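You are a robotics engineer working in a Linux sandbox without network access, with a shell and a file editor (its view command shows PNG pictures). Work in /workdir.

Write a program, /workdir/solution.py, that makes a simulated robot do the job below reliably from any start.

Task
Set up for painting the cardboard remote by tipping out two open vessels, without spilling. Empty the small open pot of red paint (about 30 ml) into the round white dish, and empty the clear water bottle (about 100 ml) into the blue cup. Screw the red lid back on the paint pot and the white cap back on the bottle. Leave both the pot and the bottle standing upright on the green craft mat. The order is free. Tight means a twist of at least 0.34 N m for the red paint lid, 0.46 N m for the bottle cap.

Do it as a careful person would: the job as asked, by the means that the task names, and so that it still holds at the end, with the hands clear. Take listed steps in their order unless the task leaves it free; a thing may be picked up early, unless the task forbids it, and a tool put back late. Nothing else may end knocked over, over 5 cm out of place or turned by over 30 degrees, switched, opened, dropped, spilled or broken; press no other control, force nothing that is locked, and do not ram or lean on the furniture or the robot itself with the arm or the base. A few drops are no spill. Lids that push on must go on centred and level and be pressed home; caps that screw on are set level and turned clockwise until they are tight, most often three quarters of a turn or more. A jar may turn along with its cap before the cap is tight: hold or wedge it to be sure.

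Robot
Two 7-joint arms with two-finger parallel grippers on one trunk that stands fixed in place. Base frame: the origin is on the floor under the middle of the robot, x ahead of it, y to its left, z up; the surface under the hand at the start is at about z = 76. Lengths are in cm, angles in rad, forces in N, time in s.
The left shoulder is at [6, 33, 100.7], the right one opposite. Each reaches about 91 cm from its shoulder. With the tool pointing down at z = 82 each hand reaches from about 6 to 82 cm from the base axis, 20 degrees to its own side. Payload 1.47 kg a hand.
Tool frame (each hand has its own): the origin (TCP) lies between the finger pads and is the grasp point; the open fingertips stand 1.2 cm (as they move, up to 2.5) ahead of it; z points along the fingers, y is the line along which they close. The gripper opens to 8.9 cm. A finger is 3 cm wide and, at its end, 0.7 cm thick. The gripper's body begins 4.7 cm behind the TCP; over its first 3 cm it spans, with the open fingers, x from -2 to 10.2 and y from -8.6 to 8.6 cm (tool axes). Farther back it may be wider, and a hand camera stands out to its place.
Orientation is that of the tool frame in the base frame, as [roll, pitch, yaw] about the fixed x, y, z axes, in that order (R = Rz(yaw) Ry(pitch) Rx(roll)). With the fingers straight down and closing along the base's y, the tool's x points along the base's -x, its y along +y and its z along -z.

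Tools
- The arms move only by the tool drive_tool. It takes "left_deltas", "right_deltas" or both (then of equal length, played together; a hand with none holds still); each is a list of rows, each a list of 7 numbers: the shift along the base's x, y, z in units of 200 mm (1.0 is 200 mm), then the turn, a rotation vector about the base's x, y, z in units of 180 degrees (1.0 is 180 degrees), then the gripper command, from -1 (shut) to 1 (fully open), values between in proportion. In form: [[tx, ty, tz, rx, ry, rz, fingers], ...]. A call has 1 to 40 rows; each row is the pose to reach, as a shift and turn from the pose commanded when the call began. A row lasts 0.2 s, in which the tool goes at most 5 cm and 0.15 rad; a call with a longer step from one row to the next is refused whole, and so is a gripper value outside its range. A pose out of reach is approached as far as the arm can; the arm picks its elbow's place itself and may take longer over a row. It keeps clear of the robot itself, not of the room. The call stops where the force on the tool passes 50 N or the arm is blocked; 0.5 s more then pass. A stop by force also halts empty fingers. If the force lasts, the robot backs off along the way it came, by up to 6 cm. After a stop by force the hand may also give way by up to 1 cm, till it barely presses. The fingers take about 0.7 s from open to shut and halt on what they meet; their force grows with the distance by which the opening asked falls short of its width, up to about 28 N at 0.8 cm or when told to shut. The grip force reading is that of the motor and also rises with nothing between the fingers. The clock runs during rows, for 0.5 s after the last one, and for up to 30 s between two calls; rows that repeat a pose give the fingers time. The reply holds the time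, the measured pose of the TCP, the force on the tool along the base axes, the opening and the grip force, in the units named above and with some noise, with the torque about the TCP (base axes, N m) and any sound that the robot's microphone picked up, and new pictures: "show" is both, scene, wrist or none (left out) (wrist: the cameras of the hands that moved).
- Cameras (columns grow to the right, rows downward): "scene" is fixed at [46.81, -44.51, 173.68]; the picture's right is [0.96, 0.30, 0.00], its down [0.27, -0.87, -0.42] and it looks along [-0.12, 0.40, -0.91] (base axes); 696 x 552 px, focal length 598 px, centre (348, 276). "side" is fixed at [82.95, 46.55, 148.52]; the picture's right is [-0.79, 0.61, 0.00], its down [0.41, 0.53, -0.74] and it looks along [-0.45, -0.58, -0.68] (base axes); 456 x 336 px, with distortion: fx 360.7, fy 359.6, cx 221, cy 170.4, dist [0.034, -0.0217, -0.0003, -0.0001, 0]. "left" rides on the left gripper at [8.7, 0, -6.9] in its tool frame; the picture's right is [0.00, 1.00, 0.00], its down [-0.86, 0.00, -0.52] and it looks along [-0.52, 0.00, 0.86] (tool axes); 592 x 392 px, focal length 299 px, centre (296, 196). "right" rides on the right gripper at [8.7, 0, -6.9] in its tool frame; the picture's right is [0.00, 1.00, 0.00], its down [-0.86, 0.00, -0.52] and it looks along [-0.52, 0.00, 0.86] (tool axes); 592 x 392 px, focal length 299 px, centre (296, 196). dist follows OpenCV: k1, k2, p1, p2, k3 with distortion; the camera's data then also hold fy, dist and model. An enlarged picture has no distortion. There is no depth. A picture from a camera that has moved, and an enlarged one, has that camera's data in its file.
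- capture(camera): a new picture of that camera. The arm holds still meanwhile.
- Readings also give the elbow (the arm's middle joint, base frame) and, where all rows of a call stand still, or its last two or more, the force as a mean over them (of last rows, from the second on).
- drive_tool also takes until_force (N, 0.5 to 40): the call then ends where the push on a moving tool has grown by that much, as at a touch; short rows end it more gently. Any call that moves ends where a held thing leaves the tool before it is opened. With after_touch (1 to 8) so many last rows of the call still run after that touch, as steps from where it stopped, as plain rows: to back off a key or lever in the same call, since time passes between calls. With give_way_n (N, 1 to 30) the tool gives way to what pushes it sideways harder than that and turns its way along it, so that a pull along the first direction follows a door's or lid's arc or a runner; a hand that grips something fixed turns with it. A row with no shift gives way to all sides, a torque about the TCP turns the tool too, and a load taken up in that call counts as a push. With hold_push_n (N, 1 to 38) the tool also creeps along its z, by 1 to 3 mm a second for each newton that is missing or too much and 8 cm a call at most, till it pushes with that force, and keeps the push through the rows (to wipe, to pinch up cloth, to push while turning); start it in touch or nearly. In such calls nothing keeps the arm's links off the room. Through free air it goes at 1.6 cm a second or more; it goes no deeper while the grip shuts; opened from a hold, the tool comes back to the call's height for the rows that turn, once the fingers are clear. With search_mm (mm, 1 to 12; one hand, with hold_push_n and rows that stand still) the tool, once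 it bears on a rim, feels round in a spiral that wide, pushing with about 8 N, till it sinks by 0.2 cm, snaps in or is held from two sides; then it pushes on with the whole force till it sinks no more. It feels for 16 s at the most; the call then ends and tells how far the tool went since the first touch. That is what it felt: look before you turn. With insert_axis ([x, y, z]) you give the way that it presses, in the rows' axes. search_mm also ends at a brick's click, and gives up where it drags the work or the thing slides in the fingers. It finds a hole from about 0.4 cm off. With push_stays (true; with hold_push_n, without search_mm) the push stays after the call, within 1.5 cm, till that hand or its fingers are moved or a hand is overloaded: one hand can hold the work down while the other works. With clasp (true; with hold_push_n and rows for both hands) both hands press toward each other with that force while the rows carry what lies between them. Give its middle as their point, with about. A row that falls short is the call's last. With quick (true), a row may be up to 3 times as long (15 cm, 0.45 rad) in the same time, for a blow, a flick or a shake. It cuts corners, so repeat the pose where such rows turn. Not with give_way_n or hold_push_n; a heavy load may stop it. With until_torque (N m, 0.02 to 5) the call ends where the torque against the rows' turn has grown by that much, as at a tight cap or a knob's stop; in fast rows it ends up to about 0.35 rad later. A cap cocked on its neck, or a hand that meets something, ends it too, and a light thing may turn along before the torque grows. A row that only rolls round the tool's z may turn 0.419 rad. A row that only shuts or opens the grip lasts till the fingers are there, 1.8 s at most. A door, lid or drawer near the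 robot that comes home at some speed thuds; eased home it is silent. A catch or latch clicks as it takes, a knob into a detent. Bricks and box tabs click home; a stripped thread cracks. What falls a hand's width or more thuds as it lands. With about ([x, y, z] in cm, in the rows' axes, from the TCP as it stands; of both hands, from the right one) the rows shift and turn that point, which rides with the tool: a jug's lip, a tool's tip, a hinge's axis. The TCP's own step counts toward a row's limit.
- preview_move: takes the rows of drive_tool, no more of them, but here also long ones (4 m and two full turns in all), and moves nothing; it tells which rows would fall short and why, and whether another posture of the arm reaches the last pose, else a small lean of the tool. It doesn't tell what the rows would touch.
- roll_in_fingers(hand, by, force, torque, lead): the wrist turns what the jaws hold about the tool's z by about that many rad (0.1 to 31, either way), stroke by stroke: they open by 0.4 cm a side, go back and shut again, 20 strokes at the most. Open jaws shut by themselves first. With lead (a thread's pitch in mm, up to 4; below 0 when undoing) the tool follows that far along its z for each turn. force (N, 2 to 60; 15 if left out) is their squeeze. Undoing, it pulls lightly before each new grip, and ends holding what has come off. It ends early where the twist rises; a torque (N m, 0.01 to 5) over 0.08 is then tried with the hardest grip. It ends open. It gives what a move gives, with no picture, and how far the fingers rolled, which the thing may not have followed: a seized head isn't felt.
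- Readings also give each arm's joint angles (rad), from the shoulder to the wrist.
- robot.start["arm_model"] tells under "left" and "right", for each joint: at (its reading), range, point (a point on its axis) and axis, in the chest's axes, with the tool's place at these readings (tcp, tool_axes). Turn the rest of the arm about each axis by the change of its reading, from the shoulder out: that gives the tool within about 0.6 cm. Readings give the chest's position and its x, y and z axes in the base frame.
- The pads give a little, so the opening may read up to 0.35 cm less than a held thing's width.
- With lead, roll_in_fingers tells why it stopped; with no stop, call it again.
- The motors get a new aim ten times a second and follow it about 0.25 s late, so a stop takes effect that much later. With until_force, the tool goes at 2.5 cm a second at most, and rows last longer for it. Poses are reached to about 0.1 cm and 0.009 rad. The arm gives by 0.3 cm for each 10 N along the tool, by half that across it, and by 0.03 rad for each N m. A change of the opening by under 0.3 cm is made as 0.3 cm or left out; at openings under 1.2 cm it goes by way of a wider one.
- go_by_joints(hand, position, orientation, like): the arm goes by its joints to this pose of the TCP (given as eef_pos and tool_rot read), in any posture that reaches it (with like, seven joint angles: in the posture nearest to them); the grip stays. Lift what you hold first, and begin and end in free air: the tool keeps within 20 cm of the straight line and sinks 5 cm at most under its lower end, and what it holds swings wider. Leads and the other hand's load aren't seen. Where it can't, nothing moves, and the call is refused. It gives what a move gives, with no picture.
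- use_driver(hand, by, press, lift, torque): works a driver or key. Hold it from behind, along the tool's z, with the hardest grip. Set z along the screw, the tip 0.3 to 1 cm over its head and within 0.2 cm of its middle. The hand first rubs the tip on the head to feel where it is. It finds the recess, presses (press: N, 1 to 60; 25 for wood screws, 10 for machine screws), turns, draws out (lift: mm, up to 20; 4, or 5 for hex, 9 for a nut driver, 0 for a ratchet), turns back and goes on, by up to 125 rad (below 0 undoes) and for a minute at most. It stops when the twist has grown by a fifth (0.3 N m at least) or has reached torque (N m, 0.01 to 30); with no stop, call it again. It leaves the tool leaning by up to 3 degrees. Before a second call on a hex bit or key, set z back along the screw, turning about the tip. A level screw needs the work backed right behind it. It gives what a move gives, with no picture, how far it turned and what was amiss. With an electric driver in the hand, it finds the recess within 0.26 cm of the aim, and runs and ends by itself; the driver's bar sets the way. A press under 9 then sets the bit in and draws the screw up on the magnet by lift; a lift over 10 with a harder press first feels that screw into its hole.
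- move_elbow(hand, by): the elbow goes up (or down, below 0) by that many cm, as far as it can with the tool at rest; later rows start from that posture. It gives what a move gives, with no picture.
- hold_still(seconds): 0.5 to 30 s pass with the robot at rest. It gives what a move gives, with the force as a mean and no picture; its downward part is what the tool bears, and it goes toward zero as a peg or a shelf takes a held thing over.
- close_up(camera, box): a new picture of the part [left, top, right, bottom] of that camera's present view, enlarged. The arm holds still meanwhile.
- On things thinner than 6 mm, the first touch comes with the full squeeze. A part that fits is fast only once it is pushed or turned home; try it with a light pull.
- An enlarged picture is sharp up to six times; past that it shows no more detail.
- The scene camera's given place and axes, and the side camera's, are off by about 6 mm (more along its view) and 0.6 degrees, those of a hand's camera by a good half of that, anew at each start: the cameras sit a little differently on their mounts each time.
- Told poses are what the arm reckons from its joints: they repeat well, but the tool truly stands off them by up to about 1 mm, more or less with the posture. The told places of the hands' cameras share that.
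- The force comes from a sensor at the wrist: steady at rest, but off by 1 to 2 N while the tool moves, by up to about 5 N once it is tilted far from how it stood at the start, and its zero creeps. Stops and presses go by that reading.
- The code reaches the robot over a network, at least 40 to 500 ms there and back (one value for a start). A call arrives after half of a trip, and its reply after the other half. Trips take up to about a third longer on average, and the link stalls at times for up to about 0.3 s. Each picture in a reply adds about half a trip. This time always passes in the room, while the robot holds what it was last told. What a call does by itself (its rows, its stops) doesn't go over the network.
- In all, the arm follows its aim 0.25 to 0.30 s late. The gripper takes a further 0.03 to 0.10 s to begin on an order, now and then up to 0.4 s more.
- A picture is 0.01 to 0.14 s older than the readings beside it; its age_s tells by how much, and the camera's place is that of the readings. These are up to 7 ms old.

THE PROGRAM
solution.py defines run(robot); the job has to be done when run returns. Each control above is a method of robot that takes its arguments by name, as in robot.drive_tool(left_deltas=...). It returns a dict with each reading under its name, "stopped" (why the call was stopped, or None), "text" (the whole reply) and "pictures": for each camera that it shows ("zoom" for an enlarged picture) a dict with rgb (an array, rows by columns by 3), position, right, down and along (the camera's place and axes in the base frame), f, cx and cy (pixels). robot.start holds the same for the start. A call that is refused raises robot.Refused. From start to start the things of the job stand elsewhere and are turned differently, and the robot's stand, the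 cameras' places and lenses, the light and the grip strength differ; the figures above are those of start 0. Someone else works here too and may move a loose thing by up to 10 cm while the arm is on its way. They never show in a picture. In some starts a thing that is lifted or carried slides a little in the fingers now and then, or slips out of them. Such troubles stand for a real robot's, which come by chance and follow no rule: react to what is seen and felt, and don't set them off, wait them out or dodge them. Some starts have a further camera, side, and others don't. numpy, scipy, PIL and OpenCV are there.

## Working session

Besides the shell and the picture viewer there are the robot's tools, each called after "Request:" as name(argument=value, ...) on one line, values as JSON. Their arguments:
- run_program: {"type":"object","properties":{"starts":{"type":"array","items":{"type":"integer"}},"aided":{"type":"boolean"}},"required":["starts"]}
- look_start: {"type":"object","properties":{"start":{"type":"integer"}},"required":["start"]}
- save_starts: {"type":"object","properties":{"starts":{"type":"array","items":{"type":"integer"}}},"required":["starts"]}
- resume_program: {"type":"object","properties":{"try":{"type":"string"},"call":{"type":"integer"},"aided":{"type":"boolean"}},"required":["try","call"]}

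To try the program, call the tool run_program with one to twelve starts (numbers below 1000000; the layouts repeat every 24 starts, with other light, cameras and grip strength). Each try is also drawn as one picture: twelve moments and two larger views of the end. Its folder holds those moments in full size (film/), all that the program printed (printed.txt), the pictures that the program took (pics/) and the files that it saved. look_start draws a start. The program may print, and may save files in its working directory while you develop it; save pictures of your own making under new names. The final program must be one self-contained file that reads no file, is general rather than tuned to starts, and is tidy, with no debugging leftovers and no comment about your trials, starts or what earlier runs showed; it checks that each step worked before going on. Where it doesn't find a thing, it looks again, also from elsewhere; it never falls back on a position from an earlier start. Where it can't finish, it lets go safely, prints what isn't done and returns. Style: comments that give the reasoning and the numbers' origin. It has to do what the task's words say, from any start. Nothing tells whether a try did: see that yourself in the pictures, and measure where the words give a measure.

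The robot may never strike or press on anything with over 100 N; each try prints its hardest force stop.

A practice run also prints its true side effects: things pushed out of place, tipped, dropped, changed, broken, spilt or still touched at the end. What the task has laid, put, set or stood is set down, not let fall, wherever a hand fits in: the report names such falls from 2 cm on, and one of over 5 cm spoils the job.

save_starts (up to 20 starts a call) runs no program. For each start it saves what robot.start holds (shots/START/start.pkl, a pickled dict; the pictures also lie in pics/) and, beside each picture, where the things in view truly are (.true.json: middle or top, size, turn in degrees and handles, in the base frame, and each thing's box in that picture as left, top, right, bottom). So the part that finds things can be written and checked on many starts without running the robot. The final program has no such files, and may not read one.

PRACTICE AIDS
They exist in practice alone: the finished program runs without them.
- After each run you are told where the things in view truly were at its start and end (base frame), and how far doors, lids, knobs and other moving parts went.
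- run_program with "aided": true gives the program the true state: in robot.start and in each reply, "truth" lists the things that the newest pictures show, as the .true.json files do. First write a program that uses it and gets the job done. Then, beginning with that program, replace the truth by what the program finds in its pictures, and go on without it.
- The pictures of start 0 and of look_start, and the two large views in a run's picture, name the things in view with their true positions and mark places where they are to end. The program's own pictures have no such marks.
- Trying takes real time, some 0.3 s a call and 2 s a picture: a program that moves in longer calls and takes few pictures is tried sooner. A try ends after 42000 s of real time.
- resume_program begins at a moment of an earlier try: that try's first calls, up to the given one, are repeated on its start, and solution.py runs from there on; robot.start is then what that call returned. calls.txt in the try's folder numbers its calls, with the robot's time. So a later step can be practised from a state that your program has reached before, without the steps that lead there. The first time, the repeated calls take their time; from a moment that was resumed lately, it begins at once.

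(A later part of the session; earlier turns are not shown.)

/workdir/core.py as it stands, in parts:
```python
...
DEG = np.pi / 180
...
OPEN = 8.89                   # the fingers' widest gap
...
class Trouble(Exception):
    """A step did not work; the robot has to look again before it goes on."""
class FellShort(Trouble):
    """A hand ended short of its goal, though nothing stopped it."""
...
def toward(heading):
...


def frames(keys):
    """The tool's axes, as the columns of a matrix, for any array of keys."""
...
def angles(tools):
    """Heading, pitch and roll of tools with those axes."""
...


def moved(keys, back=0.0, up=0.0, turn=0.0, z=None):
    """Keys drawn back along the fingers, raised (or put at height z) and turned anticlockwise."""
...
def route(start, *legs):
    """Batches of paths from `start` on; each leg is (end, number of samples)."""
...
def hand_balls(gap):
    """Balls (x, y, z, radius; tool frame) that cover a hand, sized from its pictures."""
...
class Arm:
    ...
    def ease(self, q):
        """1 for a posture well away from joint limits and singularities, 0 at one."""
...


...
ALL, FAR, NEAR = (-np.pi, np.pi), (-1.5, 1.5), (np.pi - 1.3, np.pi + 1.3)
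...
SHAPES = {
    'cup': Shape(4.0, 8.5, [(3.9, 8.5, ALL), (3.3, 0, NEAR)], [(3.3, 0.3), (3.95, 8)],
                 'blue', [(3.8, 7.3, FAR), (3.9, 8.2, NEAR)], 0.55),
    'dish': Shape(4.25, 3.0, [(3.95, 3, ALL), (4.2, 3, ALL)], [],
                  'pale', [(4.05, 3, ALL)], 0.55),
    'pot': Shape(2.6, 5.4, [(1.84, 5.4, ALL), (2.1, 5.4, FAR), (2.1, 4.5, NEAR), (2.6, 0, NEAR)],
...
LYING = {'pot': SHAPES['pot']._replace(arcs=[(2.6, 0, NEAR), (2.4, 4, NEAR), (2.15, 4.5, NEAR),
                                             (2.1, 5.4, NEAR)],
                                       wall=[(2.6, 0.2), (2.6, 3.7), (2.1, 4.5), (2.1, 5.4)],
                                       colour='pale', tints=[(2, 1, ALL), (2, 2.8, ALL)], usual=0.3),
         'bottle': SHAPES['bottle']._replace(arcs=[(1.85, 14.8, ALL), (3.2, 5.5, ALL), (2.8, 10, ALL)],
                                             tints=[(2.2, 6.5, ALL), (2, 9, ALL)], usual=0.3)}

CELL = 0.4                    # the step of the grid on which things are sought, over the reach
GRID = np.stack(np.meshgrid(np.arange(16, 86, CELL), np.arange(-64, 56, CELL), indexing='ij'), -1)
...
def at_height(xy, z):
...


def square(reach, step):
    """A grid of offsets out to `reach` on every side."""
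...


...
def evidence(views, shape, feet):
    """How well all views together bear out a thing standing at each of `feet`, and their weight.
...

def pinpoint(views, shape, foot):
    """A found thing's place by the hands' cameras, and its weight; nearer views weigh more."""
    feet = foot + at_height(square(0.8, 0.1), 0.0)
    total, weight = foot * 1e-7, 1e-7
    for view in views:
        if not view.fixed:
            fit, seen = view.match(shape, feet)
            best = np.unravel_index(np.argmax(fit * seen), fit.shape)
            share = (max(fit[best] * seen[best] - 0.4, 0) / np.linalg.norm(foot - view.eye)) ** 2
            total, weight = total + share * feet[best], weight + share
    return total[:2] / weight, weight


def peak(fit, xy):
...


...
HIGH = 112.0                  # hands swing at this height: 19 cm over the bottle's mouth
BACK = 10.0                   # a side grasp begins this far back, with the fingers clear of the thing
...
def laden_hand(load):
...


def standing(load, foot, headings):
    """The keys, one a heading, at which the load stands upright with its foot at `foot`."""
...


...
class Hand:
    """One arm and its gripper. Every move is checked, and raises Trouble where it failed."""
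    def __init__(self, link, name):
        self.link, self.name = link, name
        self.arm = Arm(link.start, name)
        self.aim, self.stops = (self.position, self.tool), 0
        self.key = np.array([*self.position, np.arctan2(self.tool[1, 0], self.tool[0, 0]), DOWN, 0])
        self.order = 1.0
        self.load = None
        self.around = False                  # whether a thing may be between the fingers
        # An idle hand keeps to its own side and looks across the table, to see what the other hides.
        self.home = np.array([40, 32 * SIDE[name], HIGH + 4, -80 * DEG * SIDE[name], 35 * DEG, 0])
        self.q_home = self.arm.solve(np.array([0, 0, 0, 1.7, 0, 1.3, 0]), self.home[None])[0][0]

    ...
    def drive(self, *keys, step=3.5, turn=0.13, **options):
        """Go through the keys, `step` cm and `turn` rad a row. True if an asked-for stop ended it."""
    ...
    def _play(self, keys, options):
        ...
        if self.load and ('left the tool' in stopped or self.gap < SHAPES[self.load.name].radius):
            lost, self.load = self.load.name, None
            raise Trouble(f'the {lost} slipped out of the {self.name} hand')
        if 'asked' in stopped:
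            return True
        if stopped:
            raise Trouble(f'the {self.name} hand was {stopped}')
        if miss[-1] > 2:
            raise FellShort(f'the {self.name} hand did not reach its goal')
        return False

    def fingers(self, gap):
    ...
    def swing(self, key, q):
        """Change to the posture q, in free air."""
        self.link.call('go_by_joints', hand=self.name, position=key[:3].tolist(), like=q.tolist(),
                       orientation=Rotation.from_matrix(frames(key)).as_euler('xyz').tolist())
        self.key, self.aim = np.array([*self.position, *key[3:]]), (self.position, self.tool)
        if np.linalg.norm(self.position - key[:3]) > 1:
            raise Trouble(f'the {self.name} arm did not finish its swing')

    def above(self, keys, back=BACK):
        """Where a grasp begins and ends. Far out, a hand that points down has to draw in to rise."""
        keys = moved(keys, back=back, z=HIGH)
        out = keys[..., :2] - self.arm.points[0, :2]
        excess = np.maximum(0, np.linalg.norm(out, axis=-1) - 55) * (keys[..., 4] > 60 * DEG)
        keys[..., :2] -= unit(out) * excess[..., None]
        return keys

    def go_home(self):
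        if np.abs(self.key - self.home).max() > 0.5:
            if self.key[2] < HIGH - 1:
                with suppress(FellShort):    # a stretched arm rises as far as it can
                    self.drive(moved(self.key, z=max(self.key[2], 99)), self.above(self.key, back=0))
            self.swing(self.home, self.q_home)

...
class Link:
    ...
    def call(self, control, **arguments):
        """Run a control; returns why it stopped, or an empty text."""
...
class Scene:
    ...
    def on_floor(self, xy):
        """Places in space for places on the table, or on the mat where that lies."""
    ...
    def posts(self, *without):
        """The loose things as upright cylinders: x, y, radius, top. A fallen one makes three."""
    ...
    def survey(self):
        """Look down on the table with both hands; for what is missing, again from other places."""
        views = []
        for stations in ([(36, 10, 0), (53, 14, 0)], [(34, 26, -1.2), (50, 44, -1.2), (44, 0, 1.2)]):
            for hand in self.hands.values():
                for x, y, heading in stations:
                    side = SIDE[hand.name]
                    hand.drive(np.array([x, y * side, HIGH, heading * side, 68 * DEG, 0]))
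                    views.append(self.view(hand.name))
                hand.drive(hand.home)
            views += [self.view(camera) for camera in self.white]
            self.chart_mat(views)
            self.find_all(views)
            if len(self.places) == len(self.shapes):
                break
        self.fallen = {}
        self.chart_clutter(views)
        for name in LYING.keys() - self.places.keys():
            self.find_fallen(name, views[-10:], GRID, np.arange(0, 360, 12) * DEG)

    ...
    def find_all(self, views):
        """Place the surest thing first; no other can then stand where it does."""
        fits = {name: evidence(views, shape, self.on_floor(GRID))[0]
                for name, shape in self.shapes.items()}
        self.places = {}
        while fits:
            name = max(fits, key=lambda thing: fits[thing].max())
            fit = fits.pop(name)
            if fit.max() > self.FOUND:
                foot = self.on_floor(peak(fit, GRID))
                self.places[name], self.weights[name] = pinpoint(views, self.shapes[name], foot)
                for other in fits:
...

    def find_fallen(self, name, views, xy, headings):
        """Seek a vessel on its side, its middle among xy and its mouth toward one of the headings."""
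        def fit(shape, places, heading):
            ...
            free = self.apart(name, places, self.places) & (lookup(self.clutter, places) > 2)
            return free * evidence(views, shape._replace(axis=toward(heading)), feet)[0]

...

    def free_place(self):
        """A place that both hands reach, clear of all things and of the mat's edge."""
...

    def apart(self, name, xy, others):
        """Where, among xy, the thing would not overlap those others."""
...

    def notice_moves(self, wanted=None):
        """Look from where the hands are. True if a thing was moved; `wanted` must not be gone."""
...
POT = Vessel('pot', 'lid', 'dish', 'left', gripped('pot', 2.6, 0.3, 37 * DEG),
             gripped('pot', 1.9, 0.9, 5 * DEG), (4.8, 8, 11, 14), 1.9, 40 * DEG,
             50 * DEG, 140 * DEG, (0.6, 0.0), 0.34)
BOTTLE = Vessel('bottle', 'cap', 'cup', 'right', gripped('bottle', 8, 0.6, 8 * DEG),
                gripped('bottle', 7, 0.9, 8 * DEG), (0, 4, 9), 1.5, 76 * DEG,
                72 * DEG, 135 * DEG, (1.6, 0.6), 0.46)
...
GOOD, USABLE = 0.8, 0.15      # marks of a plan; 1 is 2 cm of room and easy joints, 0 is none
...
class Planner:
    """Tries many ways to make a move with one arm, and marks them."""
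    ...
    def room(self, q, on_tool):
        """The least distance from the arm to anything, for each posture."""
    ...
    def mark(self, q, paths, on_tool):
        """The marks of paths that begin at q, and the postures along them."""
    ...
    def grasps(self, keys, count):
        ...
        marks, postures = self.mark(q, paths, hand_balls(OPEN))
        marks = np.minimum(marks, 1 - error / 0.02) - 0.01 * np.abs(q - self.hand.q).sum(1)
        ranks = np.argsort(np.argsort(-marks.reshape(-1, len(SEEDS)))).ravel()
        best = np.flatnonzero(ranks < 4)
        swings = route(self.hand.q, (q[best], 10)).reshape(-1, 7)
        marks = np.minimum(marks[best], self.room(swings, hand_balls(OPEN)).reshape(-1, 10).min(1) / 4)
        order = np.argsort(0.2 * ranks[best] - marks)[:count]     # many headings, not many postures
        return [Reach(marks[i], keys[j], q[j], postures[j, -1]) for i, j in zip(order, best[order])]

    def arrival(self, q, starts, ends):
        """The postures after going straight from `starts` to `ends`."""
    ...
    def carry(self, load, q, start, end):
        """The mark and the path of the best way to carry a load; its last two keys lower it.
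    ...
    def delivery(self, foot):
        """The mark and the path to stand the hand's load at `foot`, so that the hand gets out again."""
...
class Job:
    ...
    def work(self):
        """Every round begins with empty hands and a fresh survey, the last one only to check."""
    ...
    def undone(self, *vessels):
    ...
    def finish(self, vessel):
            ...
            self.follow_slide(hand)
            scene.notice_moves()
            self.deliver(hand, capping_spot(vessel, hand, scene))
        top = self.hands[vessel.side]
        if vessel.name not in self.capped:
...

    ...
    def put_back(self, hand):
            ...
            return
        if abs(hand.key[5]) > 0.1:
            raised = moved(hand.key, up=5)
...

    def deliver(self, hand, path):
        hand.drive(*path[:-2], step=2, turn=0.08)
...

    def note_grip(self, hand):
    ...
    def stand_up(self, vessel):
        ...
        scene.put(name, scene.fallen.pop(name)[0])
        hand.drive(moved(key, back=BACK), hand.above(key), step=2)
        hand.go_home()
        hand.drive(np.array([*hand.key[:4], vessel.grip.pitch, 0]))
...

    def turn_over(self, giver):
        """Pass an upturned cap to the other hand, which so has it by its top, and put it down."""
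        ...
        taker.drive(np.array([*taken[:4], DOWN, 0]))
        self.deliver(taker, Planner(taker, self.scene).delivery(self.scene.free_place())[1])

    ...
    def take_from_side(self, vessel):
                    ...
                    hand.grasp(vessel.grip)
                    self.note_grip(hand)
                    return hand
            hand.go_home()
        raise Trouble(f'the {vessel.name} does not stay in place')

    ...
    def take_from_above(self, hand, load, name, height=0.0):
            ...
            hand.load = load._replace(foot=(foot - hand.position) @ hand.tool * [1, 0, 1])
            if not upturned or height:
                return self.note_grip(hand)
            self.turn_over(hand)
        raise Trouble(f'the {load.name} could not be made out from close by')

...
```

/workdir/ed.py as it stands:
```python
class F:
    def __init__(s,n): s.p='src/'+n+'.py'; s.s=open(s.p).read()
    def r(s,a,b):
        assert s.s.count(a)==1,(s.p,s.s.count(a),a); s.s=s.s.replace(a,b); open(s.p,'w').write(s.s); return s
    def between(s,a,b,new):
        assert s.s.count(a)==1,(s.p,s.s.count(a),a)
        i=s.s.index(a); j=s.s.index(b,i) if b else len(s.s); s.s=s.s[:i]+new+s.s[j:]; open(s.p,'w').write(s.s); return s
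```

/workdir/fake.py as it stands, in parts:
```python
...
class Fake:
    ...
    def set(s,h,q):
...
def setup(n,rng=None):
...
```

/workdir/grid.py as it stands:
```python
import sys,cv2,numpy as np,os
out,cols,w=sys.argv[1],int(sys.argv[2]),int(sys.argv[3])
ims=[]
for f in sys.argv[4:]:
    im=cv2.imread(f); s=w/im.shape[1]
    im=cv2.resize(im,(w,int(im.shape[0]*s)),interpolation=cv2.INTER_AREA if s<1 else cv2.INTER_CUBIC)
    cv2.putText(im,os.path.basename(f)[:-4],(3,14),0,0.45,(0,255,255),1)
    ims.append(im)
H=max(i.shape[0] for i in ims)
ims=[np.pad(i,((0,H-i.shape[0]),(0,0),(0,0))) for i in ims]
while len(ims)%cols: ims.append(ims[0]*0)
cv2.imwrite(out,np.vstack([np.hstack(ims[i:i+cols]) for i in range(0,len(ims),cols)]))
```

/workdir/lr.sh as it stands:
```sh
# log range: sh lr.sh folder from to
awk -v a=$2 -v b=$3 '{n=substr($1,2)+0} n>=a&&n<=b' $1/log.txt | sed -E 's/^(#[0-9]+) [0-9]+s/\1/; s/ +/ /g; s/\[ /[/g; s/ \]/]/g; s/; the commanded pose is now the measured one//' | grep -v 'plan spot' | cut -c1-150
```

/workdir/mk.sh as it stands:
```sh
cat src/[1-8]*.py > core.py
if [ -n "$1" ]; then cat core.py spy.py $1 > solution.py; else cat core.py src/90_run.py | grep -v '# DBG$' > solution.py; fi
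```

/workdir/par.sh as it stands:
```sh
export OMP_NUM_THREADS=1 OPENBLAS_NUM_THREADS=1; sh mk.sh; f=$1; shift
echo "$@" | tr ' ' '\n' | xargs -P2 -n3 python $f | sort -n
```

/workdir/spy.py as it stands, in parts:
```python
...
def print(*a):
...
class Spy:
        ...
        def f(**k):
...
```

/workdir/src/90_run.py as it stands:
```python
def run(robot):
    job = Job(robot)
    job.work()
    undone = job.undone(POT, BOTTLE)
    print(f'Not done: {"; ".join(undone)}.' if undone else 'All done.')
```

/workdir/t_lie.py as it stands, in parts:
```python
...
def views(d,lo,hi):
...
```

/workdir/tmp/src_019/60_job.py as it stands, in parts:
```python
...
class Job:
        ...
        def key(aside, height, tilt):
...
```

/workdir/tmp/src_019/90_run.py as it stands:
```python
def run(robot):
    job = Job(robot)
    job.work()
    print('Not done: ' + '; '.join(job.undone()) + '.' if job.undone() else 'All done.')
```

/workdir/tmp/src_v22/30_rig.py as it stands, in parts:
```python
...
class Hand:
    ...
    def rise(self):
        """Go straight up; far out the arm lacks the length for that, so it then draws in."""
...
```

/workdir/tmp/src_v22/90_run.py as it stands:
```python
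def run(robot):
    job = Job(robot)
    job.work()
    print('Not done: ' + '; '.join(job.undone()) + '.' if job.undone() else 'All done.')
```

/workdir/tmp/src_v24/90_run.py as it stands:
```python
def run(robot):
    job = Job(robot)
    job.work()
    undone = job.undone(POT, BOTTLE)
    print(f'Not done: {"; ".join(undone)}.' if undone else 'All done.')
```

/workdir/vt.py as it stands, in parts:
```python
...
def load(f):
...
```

```bash
cd /workdir && cat runs/028_start55/log.txt; cat > t_55.py <<'E'
from fake import *
setup(7); r=Fake(7); job=Job(r); sc=job.scene
st=pickle.load(open('runs/028_start55/state.pkl','rb')); job.link.now=st
h=job.hands['right']; h.key=np.array([*h.position,*angles(h.tool)]); h.load=BOTTLE.grip; job.hands['left'].key=job.hands['left'].home
sc.places=dict(cup=np.array([42.7,-17.1]),dish=np.array([43.8,16.1]),pot=np.array([57.3,8.8]),cap=np.array([51.8,-24.4]),bottle=np.array([40.5,-44.4])); del sc.shapes['lid']
P=Planner(h,sc); print(h.key,h.q,P.room(h.q[None],laden_hand(h.load)),h.arm.ease(h.q[None]))
foot=np.array([56,-9.6,76.3]); print(P.delivery(foot))
turns=np.arange(-130,131,10)*DEG; ends=standing(h.load,foot,h.key[3]+turns)
way_out = route(ends, (ends, 1), (moved(ends, back=BACK), 4), (h.above(ends), 5)); q=P.arrival(h.q,h.key,ends)
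print(P.mark(q,way_out,hand_balls(OPEN))[0]); print(np.array([P.carry(h.load,h.q,h.key,e)[0] for e in ends]))
E
python t_55.py | cut -c1-200 | (head -n 3; tail -n 2)
```

```text
#0 3226s [2.29, -1.477, -1.873, 1.351, -0.257, 2.239, -2.042] [42.14, -29.2, 86.98] [-3.112, -1.429, 2.765]
[ 42.14 -29.2   86.98   2.79   0.14   0.  ] [ 2.29 -1.48 -1.87  1.35 -0.26  2.24 -2.04] [3.88] [1.]
(np.float64(-0.35685098605458715), array([[ 42.14, -29.2 ,  95.08,   2.79,   0.14,   0.  ],
       [ 42.99, -28.01,  95.08,   2.7 ,   0.14,   0.  ],
```

```bash
cd /workdir && python t_55.py > tmp/o.txt; tail -n 2 tmp/o.txt | cut -c1-220
```

```text
[  -1.95   -1.08   -1.08   -0.48   -0.33   -0.4    -0.43   -0.43   -0.5    -0.43  -10.05  -26.3   -38.37  -48.79  -58.97  -63.5   -72.79  -86.01  -83.73  -92.53 -102.81 -121.94 -130.92 -124.25 -210.74 -212.67  -96.03]
[ -0.01  -0.01  -0.54  -0.24   0.28   0.3    0.38   0.4    0.16   0.05   0.04   0.12  -4.58  -9.59 -13.45 -16.38 -21.15 -24.69 -28.24 -31.85 -35.72 -37.27 -39.55 -43.96 -41.31 -37.63 -33.77]
```

```bash
cd /workdir && sh lr.sh runs/026_start11 225 256 | cut -c1-130; sh lr.sh runs/026_start8 107 112 | cut -c1-130; sh lr.sh runs/026_start8 223 261 | cut -c1-130| tail -n 5; ls runs/026_start8/pics/*scene.png | tail -n 6 | tr '\n' ' '; ls runs/026_start11/pics/*scene.png | tail -n 2; python grid.py tmp/g.png 3 500 $(ls runs/026_start11/pics/*.png | tail -n 8 | head -n 3) $(ls runs/026_start8/pics/*.png | tail -n 22 | head -n 3)
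```

```text
#225 true bottle world [48.3 -12.2 79.1] -> world [47.3 -12.4 79.2] tilt 90 yaw -15.00
#225 Looking again: TEST DROP.
#243 survey pot 0.1 cup 0.3 cap 0.3 dish 0.1 bottle 56.8 mat area 669 real 3050
#248 wanted bottle 0.47 1.67 0.55
#253 wanted bottle 0.37 1.82 0.51
#255 Looking again: the left hand shut to 0.0 cm, not on the bottle.
#107 lying pot 1.09 [58. 4.4] 298.00
#110 true pot world [58.5 4.2 78.8] -> right [0.51 -0.02 0.1] tilt 100 yaw -146.00
#111 true pot right [0.51 -0.02 0.1] -> world [61. -1.2 79.] tilt 180 yaw -141.00
#111 STOP stopped in row 8 (right hand): the held thing left the tool
#111 Looking again: the pot slipped out of the right hand.
#260 lying pot 0.85 [61.6 -1.6] 336.00
#260 lying bottle 0.77 [84. 48.4] 276.00
#260 survey lid 0.2 cup 0.4 dish 0.2 cap 0.4 mat area 684 real 3298
#260 stand up right -9.12 30.00
#260 Looking again: the fallen pot is out of reach.
runs/026_start8/pics/249_scene.png runs/026_start8/pics/273_scene.png runs/026_start8/pics/292_scene.png runs/026_start8/pics/307_scene.png runs/026_start8/pics/326_scene.png runs/026_start8/pics/333_scene.png runs/026_start11/pics/409_scene.png
runs/026_start11/pics/429_scene.png
```

View /workdir/tmp/g.png

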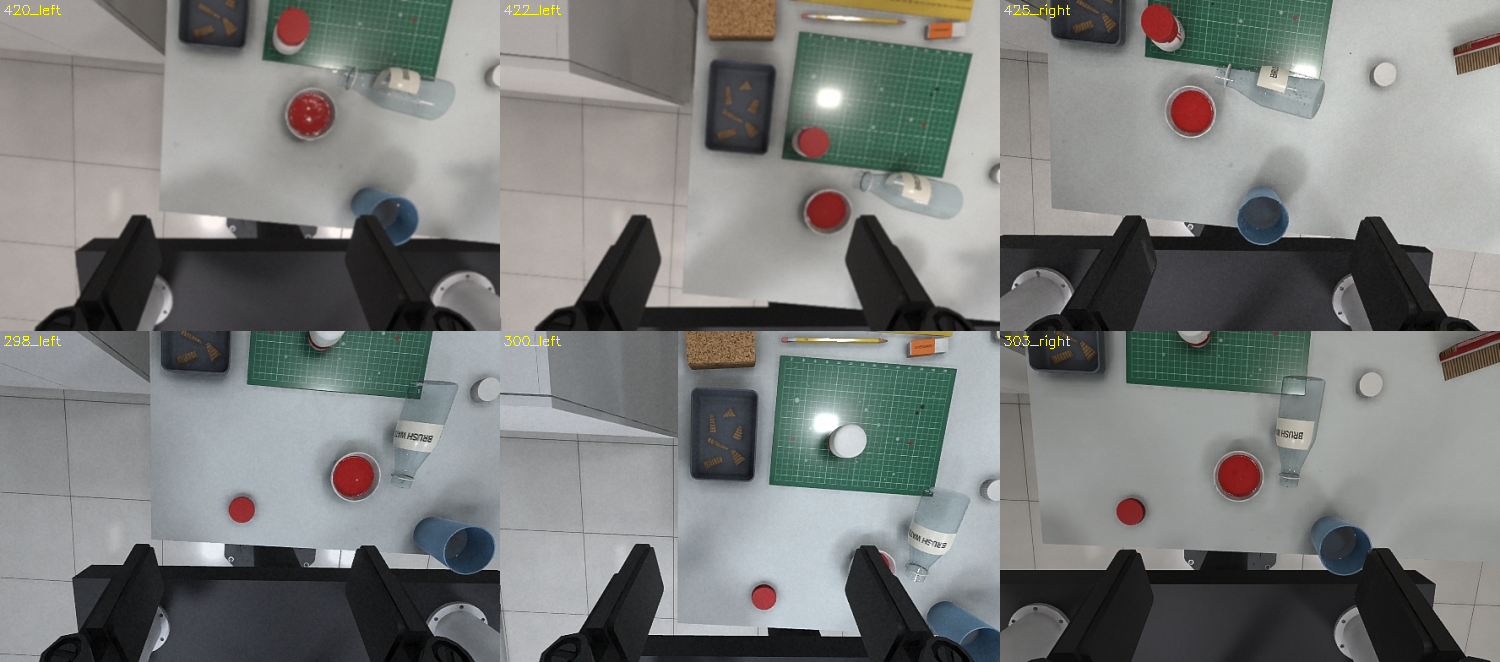

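```bash
cd /workdir && cat > t_lie5.py <<'E'
from t_lie import *
np.set_printoptions(precision=2,suppress=True,linewidth=200)
C=[('runs/026_start11',420,433,(47.3,-12.4),75),('runs/026_start8',298,312,(44.6,-17.1),159),('runs/022_start45',248,262,(78.7,-8.5),None),('runs/019_start29',454,466,(63.2,-2.2),None),('runs/024_start14',0,0,(52.8,-41.2),290),('runs/024_start12',0,0,(54.5,-27.9),4)]
B=SHAPES['bottle']; L=LYING['bottle']
W=[(3.15,.3),(3.15,7.5),(2.95,9.5),(2.4,12),(1.7,14)]
T={'now':L,'wall only':L._replace(arcs=[(1.85,14.8,ALL)],wall=W),'near':L._replace(arcs=[(1.85,14.8,ALL),(3.1,0,ALL),(3.2,5.5,NEAR),(2.8,10,NEAR)]),'near2':L._replace(arcs=[(1.85,14.8,ALL),(3.1,0,ALL),(3.2,6,NEAR),(2.8,10.5,NEAR)],wall=W),'base':L._replace(arcs=[(1.85,14.8,ALL),(3.1,0,NEAR),(1.5,16.8,NEAR)])}
for i in map(int,sys.argv[1:]):
    d,lo,hi,c,h=C[i]
    if not lo:
        n=[int(f.split('/')[-1].split('_')[0]) for f in sorted(glob.glob(d+'/pics/*scene.png'))]; n=min(n,key=lambda k:abs(k-{4:290,5:225}[i])); lo,hi=n-10,n+3
    V=views(d,lo,hi); f,w=evidence(V,B,at_height(GRID,76.)); j=np.unravel_index(f.argmax(),f.shape); f2=f*w/(w+.7); k=np.unravel_index(f2.argmax(),f.shape)
    out='%s %d standing %.2f at %s w %.1f; damped %.2f at %s\n   '%(d,len(V),f.max(),GRID[j],w[j],f2.max(),GRID[k])
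    xy=square(2.4,.4)+c
    for name,sh in T.items():
        H=np.arange(0,360,12) if h is None else h+np.array([-6,0,6,180])
        F=[evidence(V,sh._replace(axis=ax),at_height(xy,79.3)-8.4*ax)[0].max() for ax in toward(H*DEG)]
        out+='%s %s | '%(name,np.array(F) if h is not None else np.sort(F)[-2:])
    print(out)
E
export OMP_NUM_THREADS=1; (python t_lie5.py 0 2 4 & python t_lie5.py 1 3 5; wait)
```

```text
runs/026_start8 9 standing 0.53 at [63.6 43.6] w 1.4; damped 0.35 at [63.6 42.8]
   now [0.28 0.4  0.61 0.43] | wall only [0.32 0.5  0.79 0.62] | near [0.25 0.34 0.62 0.4 ] | near2 [0.26 0.44 0.66 0.43] | base [0.29 0.45 0.75 0.52] | 
runs/019_start29 8 standing 0.52 at [60.4 44.8] w 1.8; damped 0.38 at [60.4 42.8]
   now [0.55 0.81] | wall only [0.78 0.92] | near [0.58 0.87] | near2 [0.55 0.73] | base [0.66 0.79] | 
runs/024_start12 8 standing 0.40 at [ 66.8 -35.2] w 2.4; damped 0.31 at [ 48.8 -29.2]
   now [0.63 0.74 0.53 0.54] | wall only [1.06 1.13 0.81 0.94] | near [0.73 1.02 0.69 0.61] | near2 [0.79 0.98 0.71 0.61] | base [1.   1.27 0.89 0.78] | 
runs/026_start11 8 standing 0.74 at [64.4 42.4] w 1.3; damped 0.53 at [64.  39.6]
   now [0.69 1.14 0.78 0.53] | wall only [0.97 1.48 0.94 0.83] | near [0.74 1.26 0.9  0.49] | near2 [0.74 1.16 0.77 0.51] | base [0.77 1.37 0.91 0.69] | 
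runs/022_start45 9 standing 0.46 at [70.8 32.4] w 1.7; damped 0.32 at [70.8 32.4]
   now [0.64 0.87] | wall only [0.82 0.87] | near [0.55 1.01] | near2 [0.61 0.94] | base [0.67 0.67] | 
runs/024_start14 8 standing 0.66 at [66.4 42.4] w 0.9; damped 0.37 at [66.4 42.4]
   now [0.61 0.85 0.56 0.53] | wall only [0.88 1.04 0.75 0.77] | near [0.8  1.16 0.72 0.56] | near2 [0.82 1.06 0.84 0.55] | base [0.68 0.92 0.63 0.64] | 
```

```bash
cd /workdir && python - <<'E'
from ed import F
F('20_vision').r("""arcs=[(1.85, 14.8, ALL), (3.2, 5.5, ALL), (2.8, 10, ALL)],
""","""arcs=[(1.85, 14.8, ALL), (3.1, 0, ALL), (3.2, 5.5, NEAR),
                                                   (2.8, 10, NEAR)],
""").r('''def pinpoint(views, shape, foot):''','''def discovery(views, shape, feet):
    """Evidence in a wide search, where something far off may well fit from a single side."""
    fit, weight = evidence(views, shape, feet)
    return fit * np.minimum(1, 1.2 * weight / (weight + 0.7))


def pinpoint(views, shape, foot):''')
F('40_scene').r("fits = {name: evidence(views, shape, self.on_floor(GRID))[0]\n                for name, shape in self.shapes.items()}","fits = {name: discovery(views, shape, self.on_floor(GRID))\n                for name, shape in self.shapes.items()}"
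).r("return free * evidence(views, shape._replace(axis=toward(heading)), feet)[0]","return free * discovery(views, shape._replace(axis=toward(heading)), feet)"
).r("self.find_fallen(name, views[-10:], GRID, np.arange(0, 360, 12) * DEG)","self.find_fallen(name, views[:9], GRID, np.arange(0, 360, 5) * DEG)"
).between("    def free_place(self):","    def apart(",'''    def free_places(self):
        """A few places well inside the table, clear of all things and of the mat's edge."""
        edge = self.mat + CELL * ndimage.distance_transform_edt(self.mat == 0)
        room = np.minimum(np.minimum(self.clutter, 3 + edge), np.minimum(GRID[..., 0] - 34, 8))
        for x, y, radius, _ in self.posts():
            room = np.minimum(room, np.linalg.norm(GRID - [x, y], axis=-1) - radius)
        return [self.on_floor(peak(room - 0.25 * np.linalg.norm(GRID - [50, y], axis=-1), GRID))
                for y in (0, 12, -14, -28)]

''')
F('30_rig').r('''        self.around = False                  # whether''','''        self.posture, self.failed = self.q, []   # the posture last swung to; those that fell short
        self.around = False                  # whether''').r('''            raise FellShort(f'the {self.name} hand did not reach its goal')
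        return False
''','''            raise self.fell_short()
        return False

    def fell_short(self):
        self.failed.append(self.posture)
        return FellShort(f'the {self.name} hand did not reach its goal')

    def failures(self, q):
        """How often postures like q have fallen short."""
        return sum(np.abs(q - failed).max(-1) < 0.4 for failed in self.failed)
''').between("        self.link.call('go_by_joints'","        out = keys[..., :2]",'''        self.posture = q
        with suppress(self.link.robot.Refused):
            self.link.call('go_by_joints', hand=self.name, position=key[:3].tolist(), like=q.tolist(),
                           orientation=Rotation.from_matrix(frames(key)).as_euler('xyz').tolist())
            self.key, self.aim = np.array([*self.position, *key[3:]]), (self.position, self.tool)
        if np.linalg.norm(self.position - key[:3]) > 1:
            raise self.fell_short()

    def above(self, keys, back=BACK + 5):
        """Where a grasp begins and ends: high up, and back from the other hand's wide wrist.

        Far out, a hand that points down has to draw in to rise.
        """
        keys = moved(keys, back=back, z=HIGH)
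''').r("self.drive(moved(self.key, z=max(self.key[2], 99)), self.above(self.key, back=0))","self.drive(*self.way_up())").r('''    def go_home(self):
''','''    def way_up(self):
        """A hand that points down rises straight at first; a level one retraces its way in."""
        straight = [moved(self.key, z=max(self.key[2], 99))] * int(self.key[4] > 60 * DEG)
        return *straight, self.above(self.key, back=5)

    def go_home(self):
''')
F('50_plan').r("- 0.01 * np.abs(q - self.hand.q).sum(1)\n","- 0.01 * np.abs(q - self.hand.q).sum(1)\n        marks -= 0.3 * self.hand.failures(q)\n"
).r('''        swings = route(self.hand.q, (q[best], 10)).reshape(-1, 7)
        marks = np.minimum(marks[best], self.room(swings, hand_balls(OPEN)).reshape(-1, 10).min(1) / 4)
''','''        # The robot refuses a swing that comes within about 2 cm of its other parts.
        room = self.room(route(self.hand.q, (q[best], 10)).reshape(-1, 7), hand_balls(OPEN))
        marks = np.minimum(marks[best], (room.reshape(-1, 10).min(1) - 2) / 2.5)
''')
F('60_job').between("        if abs(hand.key[5]) > 0.1:","    def deliver(",'''        if hand.failures(hand.posture) > 1:
            hand.go_home()
        if np.abs(hand.key[4:] - [load.pitch, 0]).max() > 0.1:
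            raised = moved(hand.key, up=5)
            hand.drive(raised, np.array([*raised[:4], load.pitch, 0]))
        scene.notice_moves()
        self.put_down(hand, [scene.foot(load.name), *scene.free_places()])

    def put_down(self, hand, feet):
        """Stand the load at the first of those places that is easy to get to."""
        ways = [Planner(hand, self.scene).delivery(foot) for foot in feet]
        self.deliver(hand, max(ways, key=lambda way: min(way[0], GOOD - 0.2))[1])

''').r("        self.deliver(taker, Planner(taker, self.scene).delivery(self.scene.free_place())[1])","        self.put_down(taker, self.scene.free_places())"
).r("        hand.drive(moved(key, back=BACK), hand.above(key), step=2)\n","        hand.drive(moved(key, back=BACK), step=2)\n"
).r('''            if not upturned or height:
                return self.note_grip(hand)
            self.turn_over(hand)''','''            if not upturned or height:
                return
            self.turn_over(hand)''').r('''        scene.notice_moves()
        for _ in range(3):
            foot = scene.foot(vessel.name)''','''        self.note_grip(hand)
        scene.notice_moves()
        for _ in range(3):
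            foot = scene.foot(vessel.name)''')
E
sh par.sh fake.py $(seq 0 47) > tmp/f.txt; grep -c OK tmp/f.txt; grep -E 'FAIL|!!|Error' tmp/f.txt | cut -c1-200; head -n 24 tmp/f.txt | cut -c1-140
```

```text
48
4 OK pot l 0.96 h-70/-130 z81/0.97 dz81 hold 0.74 l4.8 | bottle r 0.71 h40/160 z95/0.71 !! there is no room on the mat to close the bottle. dz87 dz87 hold 0.88 l4 | 9s/373
28 OK dish->[51. -2.] pot l 0.96 h-70/-130 z81/0.97 dz81 hold 0.81 l4.8 | bottle r 0.71 h40/160 z95/0.71 !! there is no room on the mat to close the bottle. dz87 dz87 hold 0.89 l4 | 9s/373
0 OK pot l 0.91 h-59/-115 z81/0.91 dz81 hold 0.81 l4.8 | bottle r 0.89 h70/145 z87/0.90 dz90 hold 0.88 l4 | 7s/339
1 OK pot l 0.70 h-100/-100 z84/0.77 dz84 hold 0.86 l4.8 | bottle r 0.91 h110/160 z87/0.96 dz87 hold 0.88 l4 | 7s/348
2 OK pot l 0.94 h-90/-130 z81/0.94 dz81 hold 0.81 l4.8 | bottle r 0.91 h90/160 z87/0.95 dz90 hold 0.89 l4 | 6s/343
3 OK pot l 0.95 h-59/-130 z81/0.96 dz84 top 0.95 t0 hold 0.81 l4.8 | bottle r 0.90 h59/160 z87/0.91 dz87 hold 0.95 l0 | 6s/342
4 OK pot l 0.96 h-70/-130 z81/0.97 dz81 hold 0.74 l4.8 | bottle r 0.71 h40/160 z95/0.71 !! there is no room on the mat to close the bottle. 
5 OK pot l 0.94 h-119/-145 z82/0.99 dz84 hold 0.86 l4.8 | bottle r 0.90 h80/160 z87/0.95 dz87 hold 0.90 l4 | 6s/350
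6 OK pot l 0.72 h50/20 z82/0.80 dz84 hold 0.87 l4.8 | bottle r -0.03 h110/160 bottle l 0.83 h-110/-160 z90/0.83 dz87 hold 0.91 l0 | 10s/343
7 OK pot l 0.94 h-90/-145 z81/0.96 dz84 hold 0.87 l4.8 | bottle r 0.92 h50/160 z87/0.93 dz90 hold 0.87 l4 | 9s/347
8 OK pot l 0.80 h10/-10 z81/0.83 dz81 hold 0.87 l4.8 | bottle r 0.92 h70/160 z87/0.94 dz90 hold 0.88 l4 | 11s/344
9 OK pot l 0.86 h-80/-130 z81/0.87 dz90 hold 0.82 l4.8 | bottle r 0.93 h140/160 z87/0.98 dz87 hold 0.90 l4 | 8s/344
10 OK pot l 0.85 h-70/-145 z82/0.86 dz82 hold 0.86 l4.8 | bottle r 0.93 h150/160 z87/0.99 dz87 hold 0.91 l0 | 4s/342
11 OK pot l 0.97 h-90/-130 z81/0.98 dz84 hold 0.88 l4.8 | bottle r 0.91 h40/160 z87/0.93 dz87 hold 0.87 l4 | 7s/347
12 OK pot l 0.26 h-130/-85 pot r 0.96 h119/130 z82/0.99 dz82 top 0.68 t-1 hold 0.81 l4.8 | bottle r 0.93 h80/160 z87/0.95 dz87 hold 0.98 l0 
13 OK pot l 0.96 h-100/-145 z81/0.97 dz84 hold 0.88 l4.8 | bottle r 0.42 h119/160 bottle l 0.89 h-119/-160 z87/0.90 dz90 hold 0.71 l0 | 17s/
14 OK pot l 0.96 h-90/-130 z83/0.96 dz82 top 0.95 t0 hold 0.87 l4.8 | bottle r 0.92 h70/160 z87/0.94 dz87 hold 0.95 l0 | 4s/336
15 OK pot l 0.96 h-100/-130 z81/0.98 dz81 hold 0.86 l4.8 | bottle r 0.92 h59/160 z87/0.94 dz87 hold 0.89 l4 | 8s/345
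16 OK pot l 0.97 h-90/-130 z81/0.98 dz81 hold 0.81 l4.8 | bottle r 0.93 h70/160 z87/0.94 dz87 hold 0.88 l4 | 6s/338
17 OK pot l 0.96 h-70/-130 z81/0.97 dz84 hold 0.83 l4.8 | bottle r 0.86 h90/130 z87/0.88 dz90 hold 0.88 l4 | 5s/348
18 OK pot l 0.95 h-70/-130 z81/0.95 dz81 hold 0.86 l4.8 | bottle r 0.92 h59/160 z87/0.94 dz90 hold 0.88 l4 | 5s/347
19 OK pot l 0.86 h-90/-130 z81/0.86 dz90 hold 0.86 l4.8 | bottle r 0.93 h80/160 z87/0.95 dz87 hold 0.88 l4 | 9s/350
20 OK pot l 0.74 h-50/-130 z81/0.94 dz81 hold 0.85 l4.8 | bottle r 0.64 h90/160 z87/0.94 dz87 hold 0.95 l0 | 5s/325
21 OK pot l 0.91 h-29/-130 z83/0.93 dz83 hold 0.83 l4.8 | bottle r 0.92 h59/160 z87/0.94 dz90 hold 0.95 l0 | 4s/347
22 OK pot l 0.96 h-90/-130 z81/0.98 dz84 hold 0.87 l4.8 | bottle r 0.92 h50/160 z87/0.93 dz87 hold 0.88 l4 | 6s/348
23 OK pot l 0.86 h-100/-130 z81/0.88 dz90 hold 0.87 l4.8 | bottle r -0.28 h160/160 bottle l 0.94 h-110/-160 z87/0.96 dz87 hold 0.91 l0 | 9s/
```

```bash
cd /workdir && cat > t_inj.py <<'E'
from fake import *
import traceback
pl=Hand._play; cnt=[0]; at=set(); ROOM=[9,0]
def _play(s,keys,opt):
    r=pl(s,keys,opt); cnt[0]+=1
    if cnt[0] in at: raise Trouble('INJ%d:'%cnt[0]+[f.name for f in traceback.extract_stack() if f.name in dir(Job)][-1])
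    return r
Hand._play=_play
pd=Planner.delivery; last=[]
def delivery(s,f): r=pd(s,f); last.append(r[0]); return r
Planner.delivery=delivery
po=Job.put_down
def put_down(s,h,feet): last.clear(); po(s,h,feet); out.append('!!pd %.2f'%max(last))
Job.put_down=put_down
for n in map(int,sys.argv[1:]):
    rng=np.random.default_rng(n); out=setup(n%24); cnt[0]=0; at.clear(); at.update(rng.integers(5,130,4)); r=Fake(n%24); job=Job(r)
    try: job.work()
    except Exception: out.append('!!CRASH '+traceback.format_exc()[-400:])
    print(n,'OK' if not job.undone(POT,BOTTLE) else 'FAIL',' '.join(o[2:] for o in out if o.startswith('!!')),flush=True)
E
sh par.sh t_inj.py $(seq 0 47) > tmp/f.txt 2>&1; grep -c OK tmp/f.txt; grep -E -A6 'FAIL|CRASH' tmp/f.txt | cut -c1-260 | head -30; grep -E 'pd (-|0\.[0-4])|there is|did not' tmp/f.txt | cut -c1-230
```

```text
48
4 OK  there is no room on the mat to close the bottle. pd 0.75  INJ68:screw_down. pd 0.46
11 OK  INJ21:regrip.  INJ67:seat. pd 0.46
16 OK  INJ58:put_cap_on. pd 0.46  INJ72:seat.  INJ75:deliver. pd 1.00
20 OK  INJ37:tighten.  INJ40:take_from_side.  INJ62:seat. pd 0.46
21 OK  INJ42:pour. pd 0.98  INJ53:pour. pd 0.98  INJ80:screw_down. pd 0.46  INJ102:tighten.
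23 OK  INJ9:pour. pd 1.00  INJ57:pour. pd 0.98  INJ85:screw_down. pd 0.46  INJ91:take_from_above.
28 OK  INJ32:tighten.  there is no room on the mat to close the bottle. pd 0.75  INJ88:tighten.
29 OK  INJ11:pour. pd 0.99  INJ68:take_from_above.  INJ79:seat. pd 0.46
30 OK  INJ18:take_from_above.  INJ34:regrip.  INJ58:seat. pd 0.46  INJ99:tighten.
32 OK  INJ25:seat. pd 0.79  INJ76:seat. pd 0.46
```

```bash
cd /workdir && cat > st.py <<'E'
import sys,re,numpy as np
np.set_printoptions(precision=2,suppress=True,linewidth=200)
D={'pot':[], 'bottle':[]}; S={'pot':[], 'bottle':[]}; T={'pot':[], 'bottle':[]}; Fi={}; W={}
for d in sys.argv[1:]:
    v=None; n=0
    for l in open(d+'/log.txt'):
        w=l.split()
        if len(w)<4: continue
        if w[2]=='sight':
            Fi.setdefault(w[3],[]).append(min(map(float,w[-2:])))
            if w[3] in D: v=w[3]; n=0
        if w[2]=='wanted': W.setdefault(w[3],[]).append(float(w[4]))
        if w[2]=='depth': n+=1; dep=float(w[3])
        if w[2]=='snug': D[v].append((n,dep)); S[v].append((float(w[3]),float(w[5])))
        if w[2]=='twists':
            t=[float(x) for x in re.search(r'\[(.*)\]',l).group(1).split()]; T[v].append((len(t),t[-1],max(t)))
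q=lambda a:np.percentile(a,[0,10,50,90,100])
for v in D:
    d,s,t=map(np.array,(D[v],S[v],T[v])); print(v,len(d),'tries',np.bincount(d[:,0].astype(int)),'depth',q(d[:,1]),'snug',q(s[:,0]),'turn',q(s[:,1]),'\n  steps',q(t[:,0]),'last',q(t[:,1]),'max',q(t[:,2]))
print('sight',{k:q(v)[:3] for k,v in Fi.items()}); print('wanted',{k:q(v)[:3].tolist() for k,v in W.items()})
E
python st.py runs/022* runs/024_start{12,15,17,18,19,20,21} runs/026_start[45]? | sed 's/array//g; s/0000000*[0-9]//g'
```

```text
pot 28 tries [ 0 25  2  0  1] depth [0.49 0.5  0.55 0.59 0.61] snug [0.69 0.74 0.81 0.84 0.87] turn [319.26 320.   320.   320.   320.  ] 
  steps [ 4.   5.   5.   5.5 10. ] last [0.48 0.49 0.52 0.53 0.55] max [0.48 0.49 0.52 0.53 0.55]
bottle 25 tries [ 0 24  0  1] depth [0.89 0.91 0.94 1.   1.16] snug [1.18 1.2  1.23 1.26 1.43] turn [319.26 320.   320.   320.   320.  ] 
  steps [4.  4.  5.  5.6 7. ] last [0.65 0.65 0.66 0.72 0.74] max [0.65 0.65 0.66 0.72 0.74]
sight {'lid': ([0.66, 0.8 , 0.86]), 'pot': ([0.76, 0.78, 0.9 ]), 'cap': ([0.55, 0.59, 0.61]), 'bottle': ([0.65, 0.66, 0.72])}
wanted {'pot': [0.01, 0.38, 0.94], 'dish': [0.08, 0.798, 0.99], 'lid': [0.01, 0.026, 0.85], 'bottle': [0.05, 0.215, 0.83], 'cup': [0.05, 0.21, 1.06], 'cap': [0.07, 0.12, 0.58]}
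```

```bash
cd /workdir && cat > e13.py <<'E'
import traceback
def run(robot):
    rng=np.random.default_rng(int(robot.start['left_eef_pos'][0]*100)); at={int(rng.integers(11,48)),int(rng.integers(60,115))}; cnt=[0]; pl=Hand._play
    def _play(s,keys,opt):
        r=pl(s,keys,opt); cnt[0]+=1; where=[f.name for f in traceback.extract_stack() if f.name in dir(Job)][-1]
        if at and cnt[0]>=min(at) and where not in ('seat','screw_down','work','clear_hands') and abs(s.key[5])<.1:
            at.remove(min(at)); raise Trouble('INJ %d %s'%(cnt[0],where))
        return r
    Hand._play=_play
    job=Job(Spy(robot))
    job.work(); print('undone',job.undone(POT,BOTTLE),'cpu',int(time.process_time()))
E
sh mk.sh e13.py; python -c "import solution"
```

```text
(no output)
```

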